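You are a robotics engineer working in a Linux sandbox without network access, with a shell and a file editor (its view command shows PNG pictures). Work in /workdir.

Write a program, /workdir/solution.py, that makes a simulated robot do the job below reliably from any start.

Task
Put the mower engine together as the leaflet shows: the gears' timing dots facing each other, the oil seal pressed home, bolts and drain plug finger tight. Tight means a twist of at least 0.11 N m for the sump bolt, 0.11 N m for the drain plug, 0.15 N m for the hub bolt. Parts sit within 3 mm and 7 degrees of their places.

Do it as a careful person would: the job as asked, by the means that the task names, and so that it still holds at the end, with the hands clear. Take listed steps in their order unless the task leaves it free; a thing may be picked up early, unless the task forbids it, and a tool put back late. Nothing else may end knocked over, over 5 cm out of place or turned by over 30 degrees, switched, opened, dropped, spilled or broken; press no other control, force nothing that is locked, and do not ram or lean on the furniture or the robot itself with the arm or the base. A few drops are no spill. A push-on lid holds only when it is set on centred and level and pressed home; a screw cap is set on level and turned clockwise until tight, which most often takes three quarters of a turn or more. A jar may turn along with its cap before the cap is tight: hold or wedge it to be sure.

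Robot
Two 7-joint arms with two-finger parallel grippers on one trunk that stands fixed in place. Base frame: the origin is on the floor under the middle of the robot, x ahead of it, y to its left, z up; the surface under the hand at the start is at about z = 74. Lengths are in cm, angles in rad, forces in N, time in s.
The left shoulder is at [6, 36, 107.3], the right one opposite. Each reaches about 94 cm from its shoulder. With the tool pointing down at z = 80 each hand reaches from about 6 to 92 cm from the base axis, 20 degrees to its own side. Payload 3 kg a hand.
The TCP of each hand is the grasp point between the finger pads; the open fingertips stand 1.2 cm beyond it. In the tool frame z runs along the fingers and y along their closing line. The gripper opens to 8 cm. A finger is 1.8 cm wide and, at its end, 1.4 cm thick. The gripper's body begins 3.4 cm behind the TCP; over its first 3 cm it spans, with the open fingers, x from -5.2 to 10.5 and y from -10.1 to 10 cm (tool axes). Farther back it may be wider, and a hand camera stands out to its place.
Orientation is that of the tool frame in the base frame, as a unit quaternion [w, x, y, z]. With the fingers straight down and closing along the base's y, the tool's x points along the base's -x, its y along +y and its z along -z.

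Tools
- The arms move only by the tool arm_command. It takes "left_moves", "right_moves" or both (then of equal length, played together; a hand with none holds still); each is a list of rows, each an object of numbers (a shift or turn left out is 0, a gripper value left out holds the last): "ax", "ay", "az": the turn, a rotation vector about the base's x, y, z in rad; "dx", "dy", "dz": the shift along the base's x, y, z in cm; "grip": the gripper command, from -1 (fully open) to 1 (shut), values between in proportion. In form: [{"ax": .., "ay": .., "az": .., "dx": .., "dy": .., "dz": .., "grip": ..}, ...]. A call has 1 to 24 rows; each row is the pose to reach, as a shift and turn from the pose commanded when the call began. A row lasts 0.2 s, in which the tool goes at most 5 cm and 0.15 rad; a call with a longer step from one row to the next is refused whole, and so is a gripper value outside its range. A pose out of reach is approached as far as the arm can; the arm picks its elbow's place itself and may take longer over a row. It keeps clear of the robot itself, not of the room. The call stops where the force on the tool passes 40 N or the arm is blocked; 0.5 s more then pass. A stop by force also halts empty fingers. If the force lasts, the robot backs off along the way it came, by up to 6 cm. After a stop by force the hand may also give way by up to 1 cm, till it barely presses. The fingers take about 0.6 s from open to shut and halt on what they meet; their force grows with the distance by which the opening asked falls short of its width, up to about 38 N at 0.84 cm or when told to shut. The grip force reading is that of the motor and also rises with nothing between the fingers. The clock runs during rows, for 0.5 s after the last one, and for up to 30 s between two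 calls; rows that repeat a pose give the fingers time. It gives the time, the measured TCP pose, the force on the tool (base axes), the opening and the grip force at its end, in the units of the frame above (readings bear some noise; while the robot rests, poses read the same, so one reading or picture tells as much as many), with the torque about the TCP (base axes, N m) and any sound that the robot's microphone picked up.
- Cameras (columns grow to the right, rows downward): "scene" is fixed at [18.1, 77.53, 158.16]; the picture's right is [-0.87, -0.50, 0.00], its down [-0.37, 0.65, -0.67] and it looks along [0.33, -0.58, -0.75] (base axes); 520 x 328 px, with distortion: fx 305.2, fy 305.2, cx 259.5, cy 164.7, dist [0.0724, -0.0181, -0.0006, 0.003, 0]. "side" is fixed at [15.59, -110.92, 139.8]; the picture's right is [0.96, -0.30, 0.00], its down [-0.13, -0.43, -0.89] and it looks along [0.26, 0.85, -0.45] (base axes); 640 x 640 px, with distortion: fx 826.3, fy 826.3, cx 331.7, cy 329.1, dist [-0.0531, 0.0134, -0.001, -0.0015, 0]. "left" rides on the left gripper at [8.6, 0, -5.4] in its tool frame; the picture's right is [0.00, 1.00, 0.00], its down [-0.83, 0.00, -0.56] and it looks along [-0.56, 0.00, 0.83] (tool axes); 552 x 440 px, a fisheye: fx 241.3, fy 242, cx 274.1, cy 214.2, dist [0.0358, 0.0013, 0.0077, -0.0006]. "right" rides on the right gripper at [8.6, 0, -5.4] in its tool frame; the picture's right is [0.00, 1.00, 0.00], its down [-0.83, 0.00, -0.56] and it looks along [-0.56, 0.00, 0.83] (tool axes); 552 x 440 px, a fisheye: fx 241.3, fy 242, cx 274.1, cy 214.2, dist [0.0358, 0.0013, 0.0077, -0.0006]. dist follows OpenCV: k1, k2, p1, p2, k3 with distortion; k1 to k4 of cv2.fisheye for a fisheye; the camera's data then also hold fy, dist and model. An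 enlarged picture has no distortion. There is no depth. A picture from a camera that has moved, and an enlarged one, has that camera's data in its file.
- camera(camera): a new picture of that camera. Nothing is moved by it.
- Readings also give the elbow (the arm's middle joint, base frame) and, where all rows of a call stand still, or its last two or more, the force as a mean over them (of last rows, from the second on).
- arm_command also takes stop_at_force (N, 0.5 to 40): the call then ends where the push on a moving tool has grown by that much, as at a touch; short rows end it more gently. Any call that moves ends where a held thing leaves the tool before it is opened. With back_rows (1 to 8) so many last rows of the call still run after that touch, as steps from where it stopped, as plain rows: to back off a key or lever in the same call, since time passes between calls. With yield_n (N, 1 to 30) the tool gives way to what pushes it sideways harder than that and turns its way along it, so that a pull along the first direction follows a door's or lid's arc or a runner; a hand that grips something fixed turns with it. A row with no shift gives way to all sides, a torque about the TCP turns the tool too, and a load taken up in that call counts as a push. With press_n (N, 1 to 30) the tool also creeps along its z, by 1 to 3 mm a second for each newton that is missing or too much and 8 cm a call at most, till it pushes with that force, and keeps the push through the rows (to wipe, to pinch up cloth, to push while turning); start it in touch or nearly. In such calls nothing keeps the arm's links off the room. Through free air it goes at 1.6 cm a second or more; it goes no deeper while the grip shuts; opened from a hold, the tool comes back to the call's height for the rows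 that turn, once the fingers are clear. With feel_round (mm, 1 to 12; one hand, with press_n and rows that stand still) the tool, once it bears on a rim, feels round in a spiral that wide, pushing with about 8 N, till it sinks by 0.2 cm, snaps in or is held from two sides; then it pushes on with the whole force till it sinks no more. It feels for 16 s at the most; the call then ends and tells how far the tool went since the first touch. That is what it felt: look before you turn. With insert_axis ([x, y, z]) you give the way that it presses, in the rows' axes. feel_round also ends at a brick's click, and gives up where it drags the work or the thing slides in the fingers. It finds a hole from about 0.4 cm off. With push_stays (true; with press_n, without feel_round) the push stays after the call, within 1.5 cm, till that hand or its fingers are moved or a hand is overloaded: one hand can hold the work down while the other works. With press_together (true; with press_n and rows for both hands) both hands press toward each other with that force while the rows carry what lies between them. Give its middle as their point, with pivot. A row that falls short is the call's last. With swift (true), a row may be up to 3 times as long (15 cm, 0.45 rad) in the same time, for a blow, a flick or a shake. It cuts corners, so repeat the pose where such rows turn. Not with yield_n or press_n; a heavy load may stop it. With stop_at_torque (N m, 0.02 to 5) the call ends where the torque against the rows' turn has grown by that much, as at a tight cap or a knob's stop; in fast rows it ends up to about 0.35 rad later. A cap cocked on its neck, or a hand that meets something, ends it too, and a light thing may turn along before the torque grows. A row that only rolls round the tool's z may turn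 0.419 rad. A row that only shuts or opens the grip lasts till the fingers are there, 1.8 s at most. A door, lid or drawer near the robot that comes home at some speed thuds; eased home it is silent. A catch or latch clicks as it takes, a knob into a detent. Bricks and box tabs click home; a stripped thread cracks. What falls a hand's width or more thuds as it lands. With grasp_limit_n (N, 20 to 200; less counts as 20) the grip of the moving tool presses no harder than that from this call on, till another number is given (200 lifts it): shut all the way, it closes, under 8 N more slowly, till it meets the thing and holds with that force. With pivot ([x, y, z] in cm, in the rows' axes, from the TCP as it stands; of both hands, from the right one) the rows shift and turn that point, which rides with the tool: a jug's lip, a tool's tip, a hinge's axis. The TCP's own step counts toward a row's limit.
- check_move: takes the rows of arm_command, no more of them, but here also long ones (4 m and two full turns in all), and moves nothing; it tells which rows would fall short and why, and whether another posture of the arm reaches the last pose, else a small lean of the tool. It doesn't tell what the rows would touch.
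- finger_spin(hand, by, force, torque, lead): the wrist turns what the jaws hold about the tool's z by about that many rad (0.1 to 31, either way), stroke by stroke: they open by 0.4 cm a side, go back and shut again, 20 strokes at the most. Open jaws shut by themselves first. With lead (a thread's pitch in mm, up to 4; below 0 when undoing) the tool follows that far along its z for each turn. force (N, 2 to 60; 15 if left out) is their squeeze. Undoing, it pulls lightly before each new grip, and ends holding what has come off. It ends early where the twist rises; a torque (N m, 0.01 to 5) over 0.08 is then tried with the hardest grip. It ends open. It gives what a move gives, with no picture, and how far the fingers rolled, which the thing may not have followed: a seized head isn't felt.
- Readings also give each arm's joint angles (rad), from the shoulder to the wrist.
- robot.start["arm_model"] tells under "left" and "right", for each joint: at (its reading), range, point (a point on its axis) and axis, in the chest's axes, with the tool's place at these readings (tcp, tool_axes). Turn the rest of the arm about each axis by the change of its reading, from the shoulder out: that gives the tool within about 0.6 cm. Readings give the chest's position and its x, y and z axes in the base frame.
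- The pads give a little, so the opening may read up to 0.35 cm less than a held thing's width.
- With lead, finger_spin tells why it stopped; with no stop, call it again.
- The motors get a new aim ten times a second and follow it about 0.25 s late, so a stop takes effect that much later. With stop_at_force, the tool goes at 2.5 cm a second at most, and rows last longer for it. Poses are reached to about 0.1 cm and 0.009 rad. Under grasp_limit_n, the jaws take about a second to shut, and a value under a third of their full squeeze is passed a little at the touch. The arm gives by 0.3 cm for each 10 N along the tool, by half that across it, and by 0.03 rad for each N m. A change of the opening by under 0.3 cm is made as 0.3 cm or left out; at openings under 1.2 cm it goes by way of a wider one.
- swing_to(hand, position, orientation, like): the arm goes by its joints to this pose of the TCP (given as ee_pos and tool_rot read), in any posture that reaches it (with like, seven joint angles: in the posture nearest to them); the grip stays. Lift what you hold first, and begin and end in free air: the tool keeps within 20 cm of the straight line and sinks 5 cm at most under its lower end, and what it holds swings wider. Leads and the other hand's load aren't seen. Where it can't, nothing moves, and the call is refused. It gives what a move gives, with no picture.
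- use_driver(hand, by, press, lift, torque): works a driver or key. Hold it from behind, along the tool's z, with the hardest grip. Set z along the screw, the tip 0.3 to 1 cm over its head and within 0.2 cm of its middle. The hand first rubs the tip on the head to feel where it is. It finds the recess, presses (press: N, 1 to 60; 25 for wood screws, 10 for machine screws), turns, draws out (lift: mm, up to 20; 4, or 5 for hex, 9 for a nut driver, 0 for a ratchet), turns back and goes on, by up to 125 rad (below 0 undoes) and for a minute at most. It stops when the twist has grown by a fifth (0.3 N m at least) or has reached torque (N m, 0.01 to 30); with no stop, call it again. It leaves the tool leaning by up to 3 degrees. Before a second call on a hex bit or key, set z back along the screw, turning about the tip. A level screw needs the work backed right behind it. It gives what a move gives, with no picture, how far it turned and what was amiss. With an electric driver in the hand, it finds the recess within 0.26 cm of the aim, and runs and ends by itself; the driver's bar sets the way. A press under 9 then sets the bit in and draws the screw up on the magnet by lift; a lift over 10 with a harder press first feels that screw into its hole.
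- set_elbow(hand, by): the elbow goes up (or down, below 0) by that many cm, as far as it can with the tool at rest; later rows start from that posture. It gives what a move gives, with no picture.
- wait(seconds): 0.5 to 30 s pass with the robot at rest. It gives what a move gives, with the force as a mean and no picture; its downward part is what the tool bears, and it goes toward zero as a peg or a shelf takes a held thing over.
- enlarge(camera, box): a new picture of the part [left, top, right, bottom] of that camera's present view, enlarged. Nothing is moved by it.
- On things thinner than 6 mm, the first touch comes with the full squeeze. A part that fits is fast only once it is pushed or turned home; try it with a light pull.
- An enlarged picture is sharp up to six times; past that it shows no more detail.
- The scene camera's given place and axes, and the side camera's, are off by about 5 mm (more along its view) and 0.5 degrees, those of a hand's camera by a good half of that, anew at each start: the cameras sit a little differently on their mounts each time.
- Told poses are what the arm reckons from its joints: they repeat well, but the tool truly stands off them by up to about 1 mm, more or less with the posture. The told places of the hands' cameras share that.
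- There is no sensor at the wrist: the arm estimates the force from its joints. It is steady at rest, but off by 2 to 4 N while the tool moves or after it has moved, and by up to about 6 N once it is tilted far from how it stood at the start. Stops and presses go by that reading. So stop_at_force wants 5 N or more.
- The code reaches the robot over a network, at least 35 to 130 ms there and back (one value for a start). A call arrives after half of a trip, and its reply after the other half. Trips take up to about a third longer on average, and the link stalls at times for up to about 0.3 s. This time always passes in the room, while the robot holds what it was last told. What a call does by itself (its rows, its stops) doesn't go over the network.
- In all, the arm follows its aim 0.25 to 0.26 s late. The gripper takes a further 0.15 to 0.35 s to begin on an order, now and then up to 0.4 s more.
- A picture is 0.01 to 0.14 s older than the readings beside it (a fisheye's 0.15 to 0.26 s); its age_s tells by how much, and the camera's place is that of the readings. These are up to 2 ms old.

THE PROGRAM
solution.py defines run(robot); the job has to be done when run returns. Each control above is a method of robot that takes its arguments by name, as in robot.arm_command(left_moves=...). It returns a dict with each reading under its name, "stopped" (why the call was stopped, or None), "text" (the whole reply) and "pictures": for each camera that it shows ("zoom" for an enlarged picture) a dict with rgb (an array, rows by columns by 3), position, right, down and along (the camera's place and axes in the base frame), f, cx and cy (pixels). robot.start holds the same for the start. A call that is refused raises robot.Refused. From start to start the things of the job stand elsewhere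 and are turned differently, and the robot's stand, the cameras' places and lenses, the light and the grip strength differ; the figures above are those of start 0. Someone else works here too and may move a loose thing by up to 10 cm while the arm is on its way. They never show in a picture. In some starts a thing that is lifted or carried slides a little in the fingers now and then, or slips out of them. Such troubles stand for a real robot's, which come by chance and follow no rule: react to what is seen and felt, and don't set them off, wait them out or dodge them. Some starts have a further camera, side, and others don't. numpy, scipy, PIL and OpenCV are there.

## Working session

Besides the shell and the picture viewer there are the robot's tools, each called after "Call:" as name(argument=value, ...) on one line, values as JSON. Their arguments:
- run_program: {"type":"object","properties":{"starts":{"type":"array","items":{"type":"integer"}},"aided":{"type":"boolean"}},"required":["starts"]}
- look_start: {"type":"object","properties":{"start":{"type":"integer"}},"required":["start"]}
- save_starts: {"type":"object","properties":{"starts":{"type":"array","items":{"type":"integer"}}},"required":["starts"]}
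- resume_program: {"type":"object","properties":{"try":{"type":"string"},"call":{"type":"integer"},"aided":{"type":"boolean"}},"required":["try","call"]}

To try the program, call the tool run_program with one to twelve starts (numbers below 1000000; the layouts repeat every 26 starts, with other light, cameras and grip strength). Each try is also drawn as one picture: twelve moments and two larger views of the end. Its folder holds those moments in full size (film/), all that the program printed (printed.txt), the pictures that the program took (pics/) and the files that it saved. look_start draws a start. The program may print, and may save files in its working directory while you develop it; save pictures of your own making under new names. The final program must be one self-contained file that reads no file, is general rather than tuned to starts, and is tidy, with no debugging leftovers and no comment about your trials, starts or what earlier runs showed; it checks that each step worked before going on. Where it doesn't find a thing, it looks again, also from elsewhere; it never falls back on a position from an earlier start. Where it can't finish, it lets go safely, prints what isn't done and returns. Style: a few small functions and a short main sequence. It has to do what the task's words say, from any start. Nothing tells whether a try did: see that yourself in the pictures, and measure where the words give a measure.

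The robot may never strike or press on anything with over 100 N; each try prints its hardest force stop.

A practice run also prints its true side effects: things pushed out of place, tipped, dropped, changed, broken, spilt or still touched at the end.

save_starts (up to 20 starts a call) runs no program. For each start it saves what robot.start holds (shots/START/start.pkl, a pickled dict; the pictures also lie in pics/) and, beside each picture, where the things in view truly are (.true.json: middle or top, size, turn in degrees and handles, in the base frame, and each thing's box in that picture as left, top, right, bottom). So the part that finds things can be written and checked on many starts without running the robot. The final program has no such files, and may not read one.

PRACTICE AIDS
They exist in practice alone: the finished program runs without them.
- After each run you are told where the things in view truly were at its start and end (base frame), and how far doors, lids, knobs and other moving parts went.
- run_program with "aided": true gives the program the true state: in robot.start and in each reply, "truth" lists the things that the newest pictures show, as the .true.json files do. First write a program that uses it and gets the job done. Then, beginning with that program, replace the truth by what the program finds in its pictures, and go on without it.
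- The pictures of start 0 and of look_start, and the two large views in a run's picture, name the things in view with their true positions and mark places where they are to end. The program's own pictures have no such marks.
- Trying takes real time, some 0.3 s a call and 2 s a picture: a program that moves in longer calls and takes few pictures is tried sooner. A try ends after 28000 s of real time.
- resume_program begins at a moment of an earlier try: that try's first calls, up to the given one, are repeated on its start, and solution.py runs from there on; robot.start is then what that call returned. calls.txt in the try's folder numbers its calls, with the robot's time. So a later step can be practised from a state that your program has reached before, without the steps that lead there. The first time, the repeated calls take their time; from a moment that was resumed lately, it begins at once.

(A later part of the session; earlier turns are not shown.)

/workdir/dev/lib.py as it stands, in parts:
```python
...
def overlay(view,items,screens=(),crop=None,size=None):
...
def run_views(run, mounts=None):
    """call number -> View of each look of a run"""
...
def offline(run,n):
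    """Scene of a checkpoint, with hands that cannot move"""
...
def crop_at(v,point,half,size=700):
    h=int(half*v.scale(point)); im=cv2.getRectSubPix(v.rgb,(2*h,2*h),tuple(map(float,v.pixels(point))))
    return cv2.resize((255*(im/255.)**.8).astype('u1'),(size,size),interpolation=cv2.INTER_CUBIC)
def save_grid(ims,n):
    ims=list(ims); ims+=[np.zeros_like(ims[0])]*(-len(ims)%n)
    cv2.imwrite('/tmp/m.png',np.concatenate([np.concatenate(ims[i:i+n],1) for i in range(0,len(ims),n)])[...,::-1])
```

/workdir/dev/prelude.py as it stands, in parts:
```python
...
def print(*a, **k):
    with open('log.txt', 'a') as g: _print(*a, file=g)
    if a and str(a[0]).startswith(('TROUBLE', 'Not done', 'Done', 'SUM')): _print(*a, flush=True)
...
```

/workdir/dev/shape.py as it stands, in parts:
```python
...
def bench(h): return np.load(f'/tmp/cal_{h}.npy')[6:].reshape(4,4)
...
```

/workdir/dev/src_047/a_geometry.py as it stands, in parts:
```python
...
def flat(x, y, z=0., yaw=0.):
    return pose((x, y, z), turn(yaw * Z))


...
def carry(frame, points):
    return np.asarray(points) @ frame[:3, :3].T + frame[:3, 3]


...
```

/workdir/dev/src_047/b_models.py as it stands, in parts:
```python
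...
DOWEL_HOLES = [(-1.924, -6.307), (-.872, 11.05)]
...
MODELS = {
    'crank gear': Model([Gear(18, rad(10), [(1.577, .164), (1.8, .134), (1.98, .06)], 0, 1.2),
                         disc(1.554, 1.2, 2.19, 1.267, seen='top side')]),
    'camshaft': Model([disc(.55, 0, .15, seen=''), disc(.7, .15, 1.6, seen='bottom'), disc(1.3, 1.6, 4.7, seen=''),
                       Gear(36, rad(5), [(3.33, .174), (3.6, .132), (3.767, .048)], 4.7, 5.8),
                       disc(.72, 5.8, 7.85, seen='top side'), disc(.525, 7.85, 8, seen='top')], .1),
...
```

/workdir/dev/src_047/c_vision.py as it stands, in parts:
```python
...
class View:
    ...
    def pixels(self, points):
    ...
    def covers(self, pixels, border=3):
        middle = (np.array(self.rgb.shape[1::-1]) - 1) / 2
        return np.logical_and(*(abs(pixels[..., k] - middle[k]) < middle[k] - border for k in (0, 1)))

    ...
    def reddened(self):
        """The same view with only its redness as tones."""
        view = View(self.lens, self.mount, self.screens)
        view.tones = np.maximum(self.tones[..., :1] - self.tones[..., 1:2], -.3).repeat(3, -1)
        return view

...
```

View /tmp/m.png

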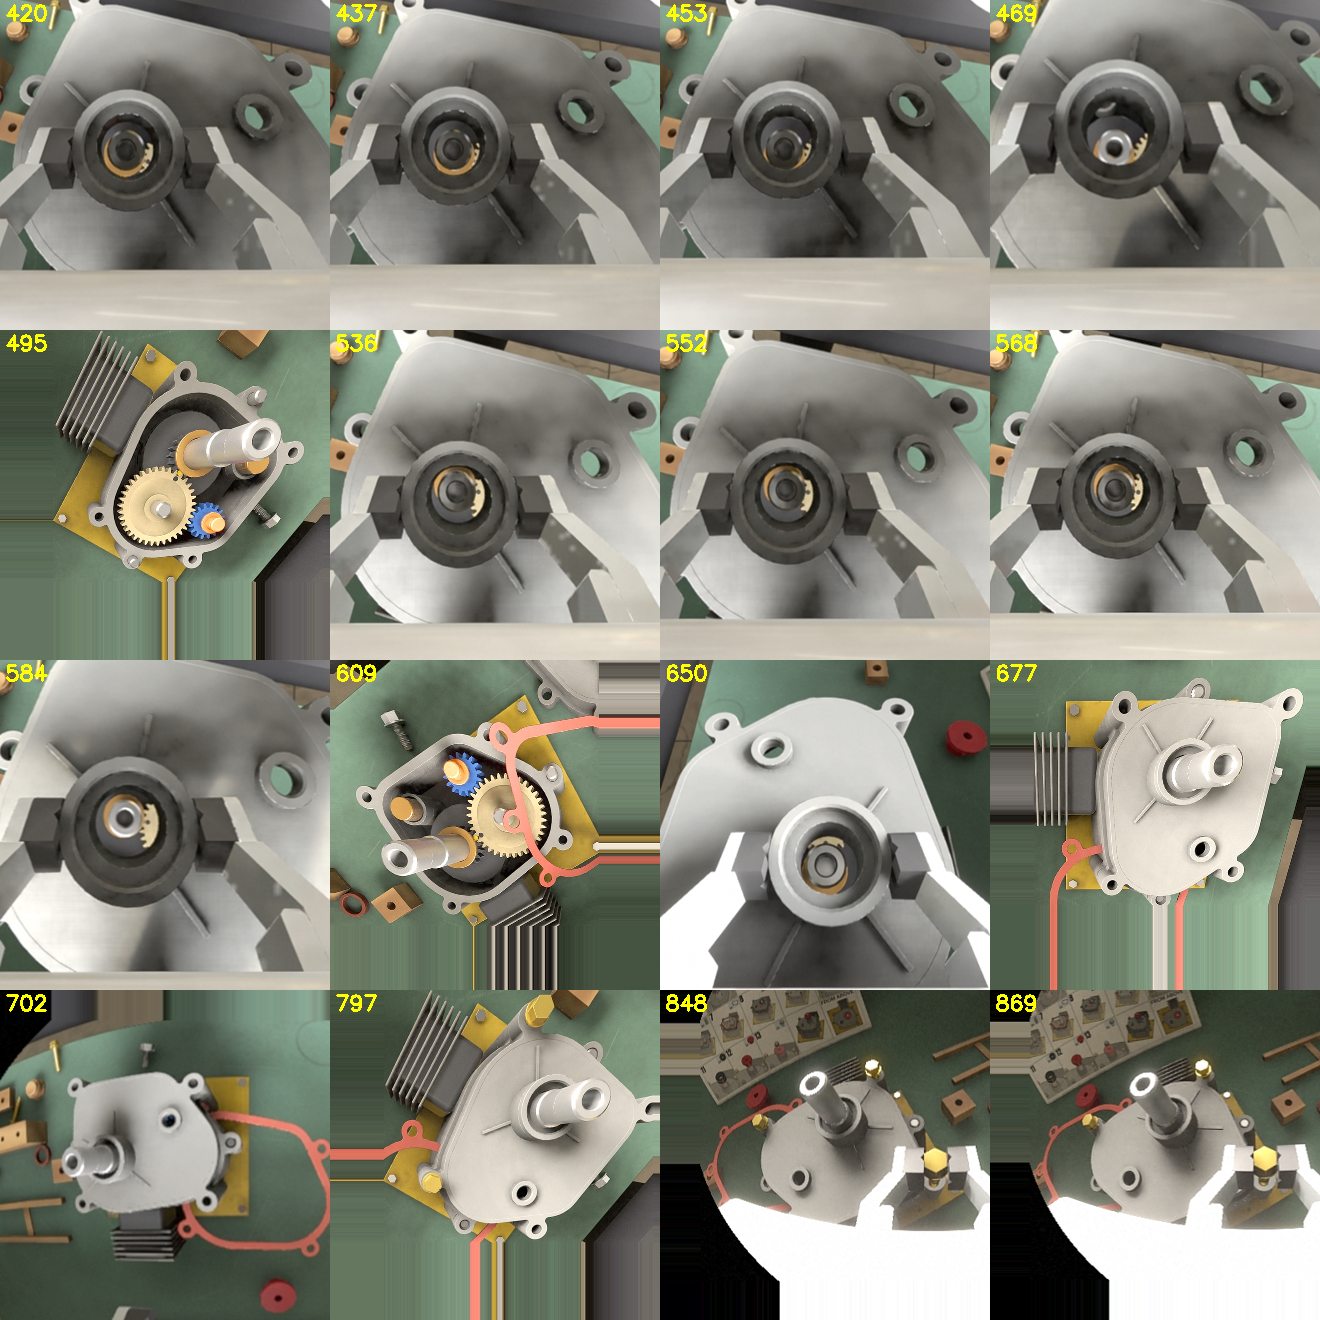

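```bash
cd /workdir; cat > /tmp/a.py <<'E'
from dry import *
run='047_start13'
V=run_views(run); scene=offline(run,400)
print([c for c in V if 395<c<540])
ims=[]
def full(c,s=440):
    v=V[c]; im=cv2.resize((255*(v.rgb/255.)**.8).astype('u1'),(s,s)); cv2.putText(im,str(c),(5,20),0,.7,(255,255,0),2); return im
for c in (399,400,405,415,421,430,469,478,481):
    if c in V: ims.append(full(c))
save_grid(ims,3)
E
dev/r /tmp/a.py; dev/lg 047_start13 466 482 '' 175 | head -30; ls runs/047_start13/film
```

```text
[399, 400, 405, 407, 410, 415, 420, 421, 422, 429, 430, 431, 437, 438, 439, 445, 446, 447, 453, 454, 455, 461, 462, 463, 469, 478, 486, 488, 490, 492, 495, 499, 503, 507, 510, 512, 516, 518, 522, 525, 530, 536, 537, 538]
 466 t1056 arm_c l 16x[0.0,0.0,-3.45] {'saf': 10} -> [0.66,0.13,14.32] side -168 tilt 62.9 F[2.3,-1.9,-3.6] o4.27 g33.4 w25 stopped in row 12 (left hand): TOUCH
 467 t1057 arm_c l 7x[-0.0,-0.12,-1.21] {'saf': 10} -> [0.66,0.13,14.31] side -168 tilt 62.9 F[1.9,-1.9,-2.8] o4.27 g33.5 w11 stopped in row 3 (left hand): TOUCH
Trouble: the cover does not go in.
>> withdraw 467 t1057
>> set_down 467 t1057 
 468 t1064 arm_c l 15x[0.0,0.0,12.69] {'saf': 30} -> [0.5,0.14,26.95] side -168 tilt 63.0 F[-0.5,-0.4,-4.7] o4.27 g33.7 w56
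 fit_0469_133_cover share 0.67 at [-0.131 0.044 21.817] yaw -0.3 axis [0.003 0.003 1. ] moved [ 0.042 0.048 -0.142] turned [0. 0. 0.079]
 fit_0469_134_cover share 0.79 at [-0.063 0.032 21.954] yaw -0.5 axis [-0.021 0.001 1. ] moved [ 0.11 0.036 -0.005] turned [ 0.167 -1.351 -0.127]
 470 t1071 arm_c l 6x[5.75,-7.35,0.14] {'saf': 16} -> [6.21,-7.13,27.1] side -168 tilt 63.0 F[-1.1,-0.2,-4.6] o4.27 g33.7 w43
 471 t1074 arm_c l 5x[5.9,2.14,-0.0,-0.0,0.0,0.02] {'saf': 16} -> [12.21,-5.02,27.13] side -167 tilt 62.9 F[-0.9,-1.4,-4.9] o4.27 g34.0 w23
 472 t1078 arm_c l 5x[1.77,7.33,-0.02,-0.0,0.0,0.02] {'saf': 16} -> [13.96,2.23,27.08] side -167 tilt 63.3 F[-1.1,-0.5,-3.7] o4.27 g33.7 w27
 473 t1082 arm_c l 5x[-2.05,7.33,-0.05,-0.0,0.0,0.02] {'saf': 16} -> [11.89,9.58,27.06] side -165 tilt 63.5 F[-1.2,-0.7,-4.8] o4.27 g32.9 w27
 474 t1087 arm_c l 5x[-6.64,6.03,-0.03,-0.0,0.0,0.05] {'saf': 16} -> [5.27,15.67,27.02] side -163 tilt 63.8 F[-0.2,-0.6,-3.7] o4.27 g33.6 w31
 475 t1092 arm_c l 6x[-7.33,1.35,-7.83,-0.0,0.01,0.14] {'saf': 16} -> [-2.08,17.01,19.22] side -154 tilt 64.1 F[-0.1,-0.3,-4.0] o4.27 g33.9 w35
 476 t1097 arm_c l 6x[-6.8,4.76,-0.25,0.01,0.0,0.17] {'saf': 16} -> [-8.85,21.76,18.96] side -143 tilt 64.0 F[-1.6,-0.2,-4.2] o4.27 g33.9 w28
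 477 t1102 arm_c l 14x[0.0,0.0,-11.98] {'saf': 10.0} -> [-8.92,21.72,7.01] side -143 tilt 64.0 F[-0.6,-0.8,-3.9] o4.27 g33.7 w40
 fit_0478_135_cover share 0.80 at [-9.482 21.435 2.043] yaw 23.0 axis [ 0.002 -0.006 1. ] moved [0.012 0.013 0.02 ] turned [ 0. -0. 0.045]
 fit_0478_136_cover share 0.80 at [-9.485 21.435 2.033] yaw 22.9 axis [ 0.003 -0.007 1. ] moved [0.009 0.013 0.01 ] turned [0.1 0.081 0.025]
 479 t1105 arm_c l 9x[-0.0,-0.02,-1.93] {'saf': 10.0} -> [-8.9,21.75,5.1] side -144 tilt 64.2 F[-0.4,1.2,-1.3] o4.27 g33.8 w19
 480 t1106 arm_c l 2x[0.0,0.0,0.0] g5.8 -> [-8.9,21.75,5.1] side -144 tilt 64.2 F[-0.6,-0.3,1.7] o5.78 g0.0 w4
 481 t1109 arm_c l 8x[-0.15,0.06,2.56,-0.0,0.0,-0.01] -> [-9.02,21.84,7.59] side -144 tilt 64.2 F[0.4,-0.3,0.2] o5.78 g0.1 w1
 482 t1112 arm_c l 11x[0.0,0.0,26.48] -> [-9.06,21.81,34.17] side -144 tilt 64.0 F[-1.7,-0.1,0.7] o5.78 g0.0 w1
>> take_stock 482 t1112
00_0s.png
01_46s.png
02_234s.png
03_372s.png
04_719s.png
05_1122s.png
06_1565s.png
07_1927s.png
08_2641s.png
09_3251s.png
10_4208s.png
11_4615s.png
```

View /tmp/m.png

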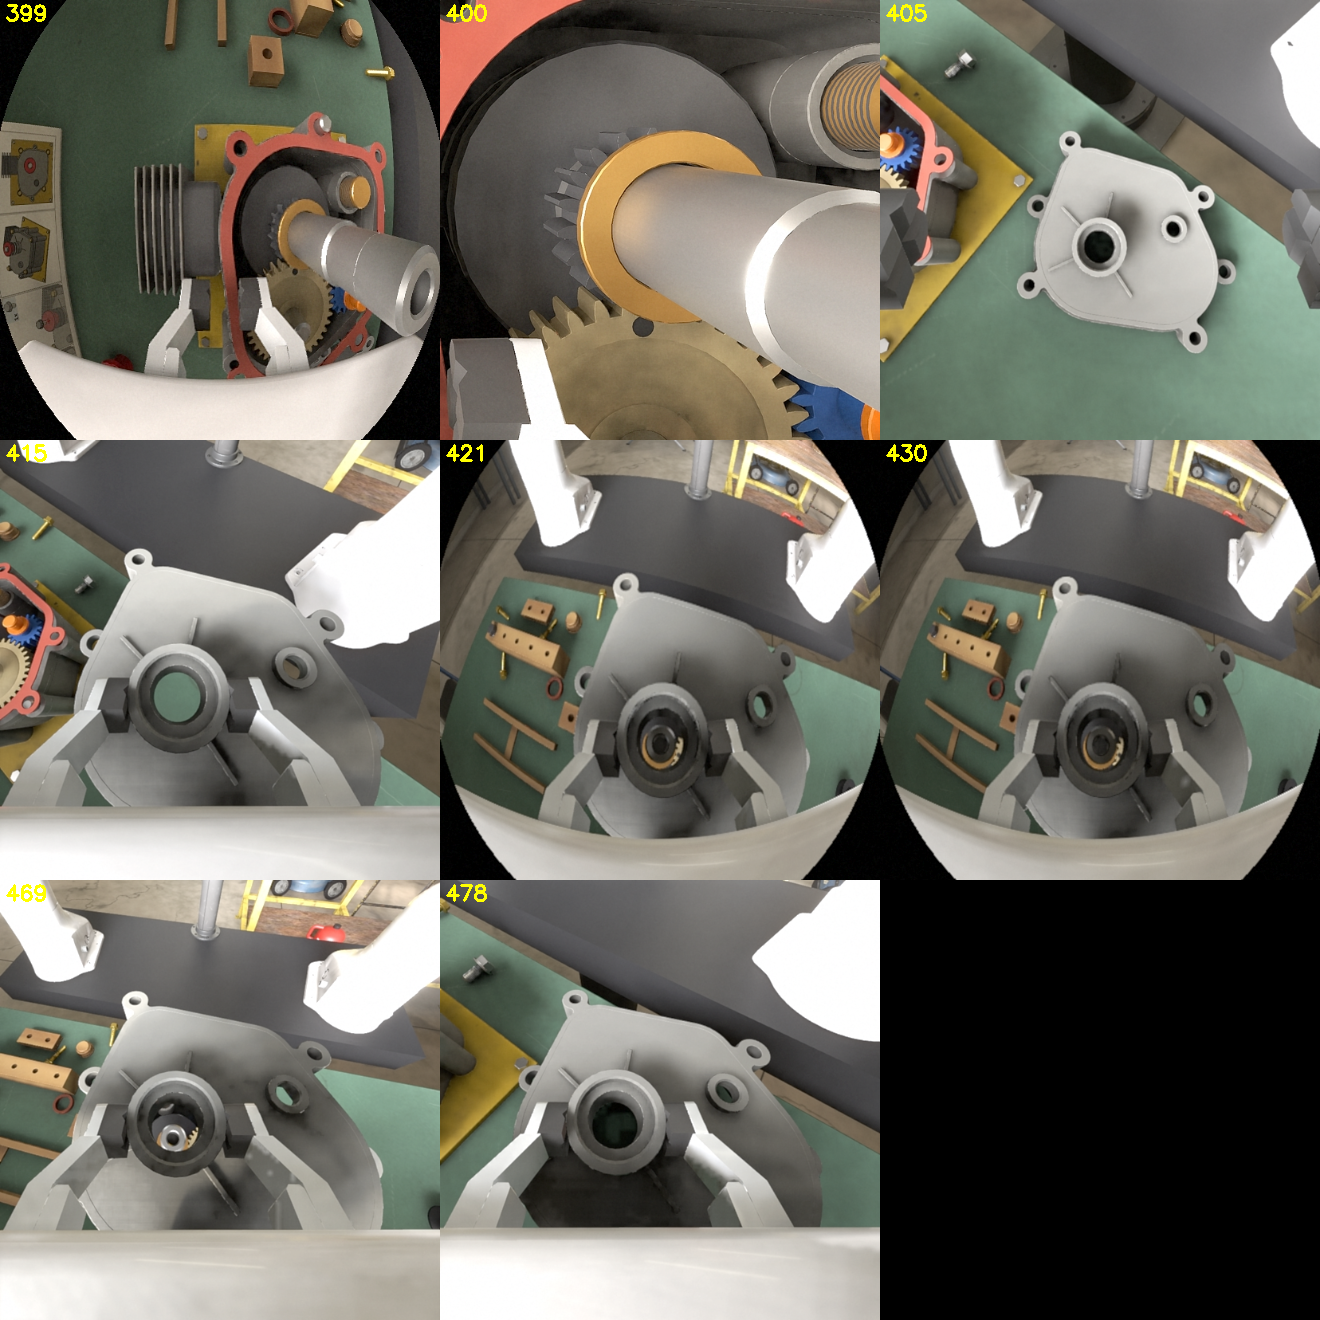

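```bash
cd /workdir; grep -h BENCH runs/047_start1[3-9]/log.txt; for s in 13 14 16 17 18 19; do echo $s; grep -E 'fit_.*_(gasket|dowel) ' runs/047_start$s/log.txt | awk '{ if ($0 ~ /at \[ *-?[0-2]\.[0-9]+ +-?[0-9.]+ +(8\.[01]|7\.9|6\.[6-9])/) print }' | cut -c1-100; done; cat > /tmp/a.py <<'E'
from dry import *
run='047_start13'
V=run_views(run); scene=offline(run,400)
ims=[]
def full(c,s=440):
    v=V[c]; im=cv2.resize((255*(v.rgb/255.)**.8).astype('u1'),(s,s)); cv2.putText(im,str(c),(5,20),0,.7,(255,255,0),2); return im
for c in (499,507,512,516,518,525):
    if c in V: ims.append(full(c))
save_grid(ims,3)
E
dev/r /tmp/a.py
```

```text
BENCH [42.199  2.769 73.98 ] 0.09974762963350496
BENCH [42.966  2.854 73.991] -0.09737804578186318
BENCH [ 52.628 -17.636  73.728] 1.4543634988983767
BENCH [ 53.022 -17.113  74.016] 0.06116371627073235
BENCH [52.929 12.669 73.027] -0.05349908963023853
BENCH [52.995 12.901 73.983] 0.09906872144152612
BENCH [57.846 17.771 73.945] 0.1523114301725264
BENCH [58.017 17.812 73.906] 0.03098713794837701
BENCH [62.499 -7.204 74.101] 0.16498015483532444
BENCH [62.974 -7.101 73.978] 0.018241348166344328
BENCH [52.738  2.485 74.536] -1.0714813581896094
BENCH [53.014  2.65  74.003] -0.2336908782402731
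BENCH [62.777 22.22  73.832] -0.2702910475179689
BENCH [62.962 22.765 73.983] 0.09269593718732169
13
  fit_0303_086_dowel share 0.90 at [-1.971 -6.393  6.924] yaw -0.1 axis [0. 0. 1.] moved [-0.003 -0.
  fit_0320_089_dowel share 0.79 at [-1.968 -6.344  6.692] yaw -0.1 axis [0. 0. 1.] moved [ 0.004  0.
  fit_0356_097_dowel share 0.91 at [-0.91  11.089  6.88 ] yaw -0.1 axis [0. 0. 1.] moved [-0.062  0.
  fit_0371_100_dowel share 0.83 at [-0.981 11.102  6.76 ] yaw -0.1 axis [0. 0. 1.] moved [-0.005  0.
  fit_0400_110_gasket share 0.71 at [-0.125  0.053  8.066] yaw 1.0 axis [0. 0. 1.] moved [-0.04  -0.
14
  fit_0532_105_dowel share 0.84 at [-1.854 -6.367  6.904] yaw 0.1 axis [0. 0. 1.] moved [ 0.007 -0.0
  fit_0548_108_dowel share 0.84 at [-1.879 -6.329  6.927] yaw 0.1 axis [0. 0. 1.] moved [-0.013  0.0
  fit_0581_116_dowel share 0.90 at [-0.844 11.132  6.9  ] yaw 0.1 axis [0. 0. 1.] moved [-0.026 -0.0
  fit_0609_126_gasket share 0.93 at [0.03  0.017 8.077] yaw 0.0 axis [0. 0. 1.] moved [-0.031  0.1  
  fit_1133_253_dowel share 0.82 at [-1.994 -6.324  6.831] yaw 0.1 axis [0. 0. 1.] moved [-0.025  0.0
  fit_1138_255_dowel share 0.72 at [-0.915 11.113  6.825] yaw 0.1 axis [0. 0. 1.] moved [-0.018  0.0
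16
  fit_0524_150_dowel share 0.80 at [-0.798 11.069  6.749] yaw 0.0 axis [0. 0. 1.] moved [-0.038  0.0
  fit_0607_171_gasket share 0.93 at [ 0.022 -0.051  7.945] yaw -0.4 axis [0. 0. 1.] moved [-0.07  -0
  fit_1131_298_dowel share 0.63 at [-0.855 11.129  6.973] yaw 0.0 axis [0. 0. 1.] moved [-0.008 -0.0
  fit_1151_301_dowel share 0.71 at [-1.811 -6.376  6.651] yaw 0.0 axis [0. 0. 1.] moved [-0.013  0.0
17
  fit_0320_106_dowel share 0.89 at [-0.888 11.039  6.779] yaw 0.0 axis [0. 0. 1.] moved [-0.005  0.0
  fit_0351_114_dowel share 0.89 at [-1.942 -6.304  6.803] yaw 0.0 axis [0. 0. 1.] moved [-0.014 -0.0
  fit_0379_124_gasket share 0.93 at [ 0.005 -0.028  7.985] yaw -0.0 axis [0. 0. 1.] moved [ 0.003  0
18
  fit_0594_176_dowel share 0.91 at [-0.791 10.975  6.965] yaw -0.2 axis [0. 0. 1.] moved [-0.     0.
  fit_0609_179_dowel share 0.83 at [-0.832 11.06   6.804] yaw -0.2 axis [0. 0. 1.] moved [-0.003 -0.
  fit_0686_200_gasket share 0.91 at [-0.039 -0.024  8.053] yaw -0.4 axis [0. 0. 1.] moved [ 0.038 -0
  fit_1337_378_dowel share 0.48 at [-0.91  11.129  6.981] yaw -0.2 axis [0. 0. 1.] moved [-0.    -0.
  fit_1342_380_dowel share 0.61 at [-1.946 -6.333  6.822] yaw -0.2 axis [0. 0. 1.] moved [-0.011  0.
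19
  fit_0306_098_dowel share 0.86 at [-0.791 11.142  6.944] yaw 0.1 axis [0. 0. 1.] moved [ 0.025 -0.0
  fit_0321_101_dowel share 0.74 at [-0.934 11.169  6.898] yaw 0.1 axis [0. 0. 1.] moved [-0.015 -0.0
  fit_0439_126_gasket share 0.93 at [0.066 0.004 7.974] yaw 0.0 axis [0. 0. 1.] moved [-0.047 -0.131
  fit_1176_305_dowel share 0.72 at [-0.905 11.076  6.718] yaw 0.1 axis [0. 0. 1.] moved [-0.016  0.0
  fit_1181_307_dowel share 0.66 at [-1.891 -6.353  6.718] yaw 0.1 axis [0. 0. 1.] moved [-0.019 -0.0
```

View /tmp/m.png

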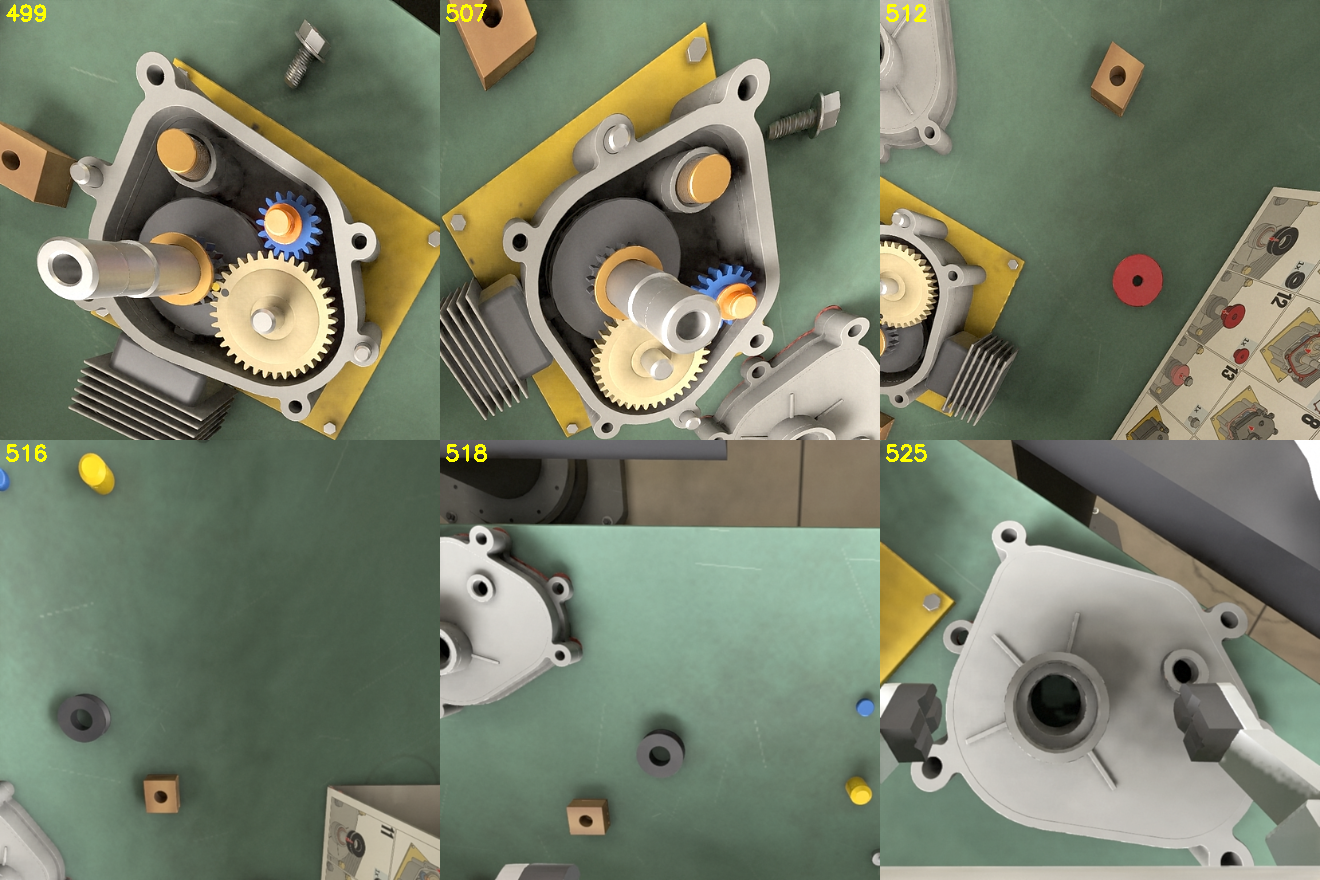

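```bash
cd /workdir; cat > /tmp/a.py <<'E'
from dry import *
run='047_start13'
V=run_views(run); scene=offline(run,400)
ims=[]
for c in (392,393,399,405,415):
  for at in DOWEL_HOLES:
    p=carry(scene.bench,(*at,8.5)); v=V[c]
    if v.covers(v.pixels(p),3):
        im=crop_at(v,p,4,330); cv2.putText(im,f'{c} {at}',(5,20),0,.6,(255,255,0),2); ims.append(im)
im=overlay(V[399].reddened() if 0 else V[399],[(MODELS['gasket'],scene.bench@flat(0,0,8))],crop=1.1); ims.append(cv2.resize(im,(330,330)))
save_grid(ims,4)
E
dev/r /tmp/a.py; cat src/c_vision.py
```

```text
# --------------------------------------------------------------------------------------- vision

TOP_HUE = np.array([-.115, .098], 'f4')


class View:
    """One picture with its camera; mount is the correction of the camera's told place."""

    def __init__(self, picture, mount, screens=()):
        self.lens, self.rgb, self.screens = picture, picture.get('rgb'), list(screens)
        u, _, v = np.linalg.svd(np.c_[picture['right'], picture['down'], picture['along']])
        self.told = pose(picture['position'], u @ v)
        self.set_mount(mount)

    def set_mount(self, mount):
        self.mount = np.array(mount, float)
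        self.frame = self.told @ pose(mount[:3], turn(mount[3:]))
        self.eye = self.frame[:3, 3]

    def pixels(self, points):
        x, y, z = np.moveaxis((points - self.eye) @ self.frame[:3, :3], -1, 0)
        if self.lens.get('model') == 'fisheye':
            off = np.hypot(x, y) + 1e-9
            angle = np.arctan2(off, z)
            gain = angle * np.polyval([*self.lens['dist'][::-1], 1], angle ** 2) / off
        else:
            gain = 1 / np.maximum(z, .1)
        return np.stack([self.lens['f'] * gain * x + self.lens['cx'],
                         self.lens.get('fy', self.lens['f']) * gain * y + self.lens['cy']], -1)

    def scale(self, point):
        """Pixels per cm at a point."""
        return self.lens['f'] / max(2., (point - self.eye) @ self.frame[:3, 2])

    def covers(self, pixels, border=3):
        middle = (np.array(self.rgb.shape[1::-1]) - 1) / 2
        return np.logical_and(*(abs(pixels[..., k] - middle[k]) < middle[k] - border for k in (0, 1)))

    def sees(self, points, screens=()):
        clear = self.covers(self.pixels(points))
        for model, frame in (*self.screens, *screens):
            back = inv(frame)
            clear[clear] = ~model.hides(carry(back, points[clear]), carry(back, self.eye))
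        return clear

    def tones(self):
        return cv2.GaussianBlur(np.sqrt(self.rgb.astype('f4') + 4), (0, 0), 1.1)

    def hues(self):
        """Log ratios of red to green and of green to blue, balanced on the green bench top."""
        hues = -np.diff(np.log(self.tones), axis=-1)
        green = (hues[..., 0] < -.05) & (hues[..., 1] > 0)
        return hues - (np.median(hues[green], 0) - TOP_HUE) if green.mean() > .1 else hues

    @property
    def green(self):
        return (self.hues[..., 0] < -.06) & (self.hues[..., 1] > -.02)

    def likeness(self, hue):
        """How well each pixel has a hue, from 0 to 1."""
        hue = np.array(hue, 'f4')
        nearest = np.clip(self.hues @ hue / (hue @ hue), .6, 1.4)[..., None] * hue
        return np.exp(-(norm(self.hues - nearest, axis=-1) / (.065 + .15 * norm(hue))) ** 2)

    def outlined(self, screens, margin=.2):
        """Which pixels show the screens, or lie within a margin of them."""
        covered = np.zeros(self.rgb.shape[:2], 'u1')
        for model, frame in screens:
            for prism in model.prisms:
                rims = [carry(frame, np.r_[rim + prism.low * Z, rim + prism.high * Z] + margin * np.r_[out, out])
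                        for rim, out in prism.outlines(1.)]
                rims = [rim[(rim - self.eye) @ self.frame[:3, 2] > 1] for rim in rims[:1 + (prism.high < 1)]]
                if min(map(len, rims)) > 2:
                    shapes = [cv2.convexHull(self.pixels(rim).round().astype('i4')) for rim in rims]
                    cv2.fillPoly(covered, shapes, 1)
        return covered > 0

    def reddened(self):
        """The same view with only its redness as tones."""
        view = View(self.lens, self.mount, self.screens)
        view.tones = np.maximum(self.tones[..., :1] - self.tones[..., 1:2], -.3).repeat(3, -1)
        return view

    def sample(self, pixels):
        grid = pixels.astype('f4').reshape(len(pixels), -1, 2)
        return cv2.remap(self.tones, grid, None, cv2.INTER_LINEAR, borderMode=cv2.BORDER_REPLICATE).reshape(
            *pixels.shape[:-1], 3)

    def slope(self, across, down):
        return cv2.Sobel(self.tones, -1, across, down, scale=1 / 8)

    def grain(self):
        """The slope of the tones that noise alone gives."""
        return max(.02, float(np.percentile(norm(self.slope(1, 0)[::3, ::3], axis=-1), 45)))

    def edge_maps(self):
        """How clearly each pixel lies on an edge, for eight directions of the edge's normal."""
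        dx, dy = self.slope(1, 0), self.slope(0, 1)
        xx, xy, yy = ((a * b).sum(-1) for a, b in ((dx, dx), (dx, dy), (dy, dy)))
        across = [np.sqrt(np.maximum(0, xx * math.cos(a) ** 2 + xy * math.sin(2 * a) + yy * math.sin(a) ** 2))
                  for a in np.arange(8) * math.pi / 8]
        excess = np.stack([across[k] - 1.5 * across[k - 4] for k in range(8)], -1) - 1.5 * self.grain
        return (255 * np.tanh(np.maximum(excess, 0) / (.05 + 2 * self.grain))).astype('u1')

    def model_edges(self, model, frame, screens):
        """The visible edge points of a model and their normals in the picture."""
        edges = model.edges(carry(inv(frame), self.eye))
        edges = edges[self.sees(carry(frame, edges[:, :3]), screens)]
        points = carry(frame, edges[:, :3])
        along = self.pixels(carry(frame, edges[:, :3] + .01 * edges[:, 3:])) - self.pixels(points)
        return points, unit(along[:, ::-1] * [1, -1])

    def match(self, pixels, normals, reach):
        """For each pixel, how far along its normal the likeliest edge lies, and whether there is one."""
        steps = np.arange(-math.ceil(reach) - 2, math.ceil(reach) + 3.)
        profile = self.sample(pixels[:, None] + normals[:, None] * steps[:, None])
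        slope, steps = norm(profile[:, 2:] - profile[:, :-2], axis=-1) / 2, steps[2:-2]
        before, here, after = slope[:, :-2], slope[:, 1:-1], slope[:, 2:]
        peak = (here >= before) & (here > after) & (here > .02 + 2.5 * self.grain)
        best = np.argmax(peak * np.sqrt(here) * np.exp(-1.2 * (steps / reach) ** 2), 1)
        rows = np.arange(len(pixels)), best
        fraction = (before - after)[rows] / np.minimum(2 * (before - 2 * here + after)[rows], -1e-6)
        return steps[best] + np.clip(fraction, -.5, .5), peak[rows]


def search(model, views, frames, shifts, step, screens=()):
    """Edge scores of the model, for each of the frames under each of the shifts."""
    scores, counts = np.zeros((2, len(frames), len(shifts)))
    for view in views:
        width = 1 + 2 * int(.6 * step * view.scale(frames[0][:3, 3]))
        maps = cv2.dilate(view.edge_maps, cv2.getStructuringElement(cv2.MORPH_ELLIPSE, (width, width)))
        for k, frame in enumerate(frames):
            points, normals = view.model_edges(model, frame, screens)
            some = slice(None, None, 1 + len(points) // 160)
            pixels = view.pixels(points[some] + shifts[:, None])
            inside = view.covers(pixels)
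            u, v = np.moveaxis((pixels + .5).astype(int) * inside[..., None], -1, 0)
            way = np.round(np.arctan2(normals[some, 1], normals[some, 0]) * 8 / math.pi).astype(int) % 8
            scores[k] += (maps[v, u, way] * inside).sum(1) / 255
            counts[k] += inside.sum(1)
    return scores / np.maximum(counts, 1 + .6 * counts.max())


def likeliest(model, views, frames, shifts, step, screens=(), pull=.05):
    """The best of the searched poses; pull is what a cm of shift costs."""
    scores = search(model, views, frames, shifts, step, screens) - pull * norm(shifts, axis=1)
    k, j = np.unravel_index(scores.argmax(), scores.shape)
    return shifted(frames[k], shifts[j])


def refine(model, views, frame, slack, reach=.3, screens=(), axes=np.eye(3), centre=(0, 0, 0)):
    """Fit a model's pose to the pictures' edges; returns the pose and the share of edges that fit.

    slack is the spread of shift along the first three of the axes, and of turn (about centre) round
    the last three. Six more numbers set the cameras' mount free as well.
    """
    slack = np.r_[slack, np.zeros(12 - len(slack))]
    free, mount, middle = np.flatnonzero(slack), views[0].mount, carry(frame, centre)

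    def state(x):
        for view in views if slack[6:].any() else ():
            view.set_mount(mount + x[6:])
        return shifted(turned(frame, axes[:, -3:] @ x[3:6], middle), axes[:, :3] @ x[:3])

    x, share = np.zeros(12), 0.
    for spread in np.geomspace(reach, .05, 3 + int(reach / .1)).tolist() + [.05]:
        now, pairs, total = state(x), [], 0
        for view in views:
            points, normals = view.model_edges(model, now, screens)
            total += len(points)
            if len(points):
                width, pixels = max(2., spread * view.scale(middle)), view.pixels(points)
                offset, found = view.match(pixels, normals, width)
                goals = (pixels * normals).sum(1) + offset
                pairs.append((view, carry(inv(now), points[found]), normals[found], goals[found], .3 * width))

        def misses(x):
            now = state(x)
            return np.concatenate([((view.pixels(carry(now, points)) * normals).sum(1) - goals) / sigma
                                   for view, points, normals, goals, sigma in pairs])

        if sum(len(pair[1]) for pair in pairs) < 12:
            return frame, 0.
        miss, prior = misses(x), x[free] / slack[free]
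        rates = np.array([(misses(x + 1e-3 * slack * (np.arange(12) == k)) - miss) / 1e-3 for k in free]).T
        step = np.zeros(len(free))
        for _ in range(6):
            weighted = rates.T * .3 / (1 + (miss + rates @ step) ** 2) ** 1.5
            step = -np.linalg.solve(weighted @ rates + np.eye(len(free)), weighted @ miss + prior)
        x[free] += step * slack[free]
        share = np.exp(-(miss + rates @ step) ** 2 / 8).sum() / total
    return state(x), share
```

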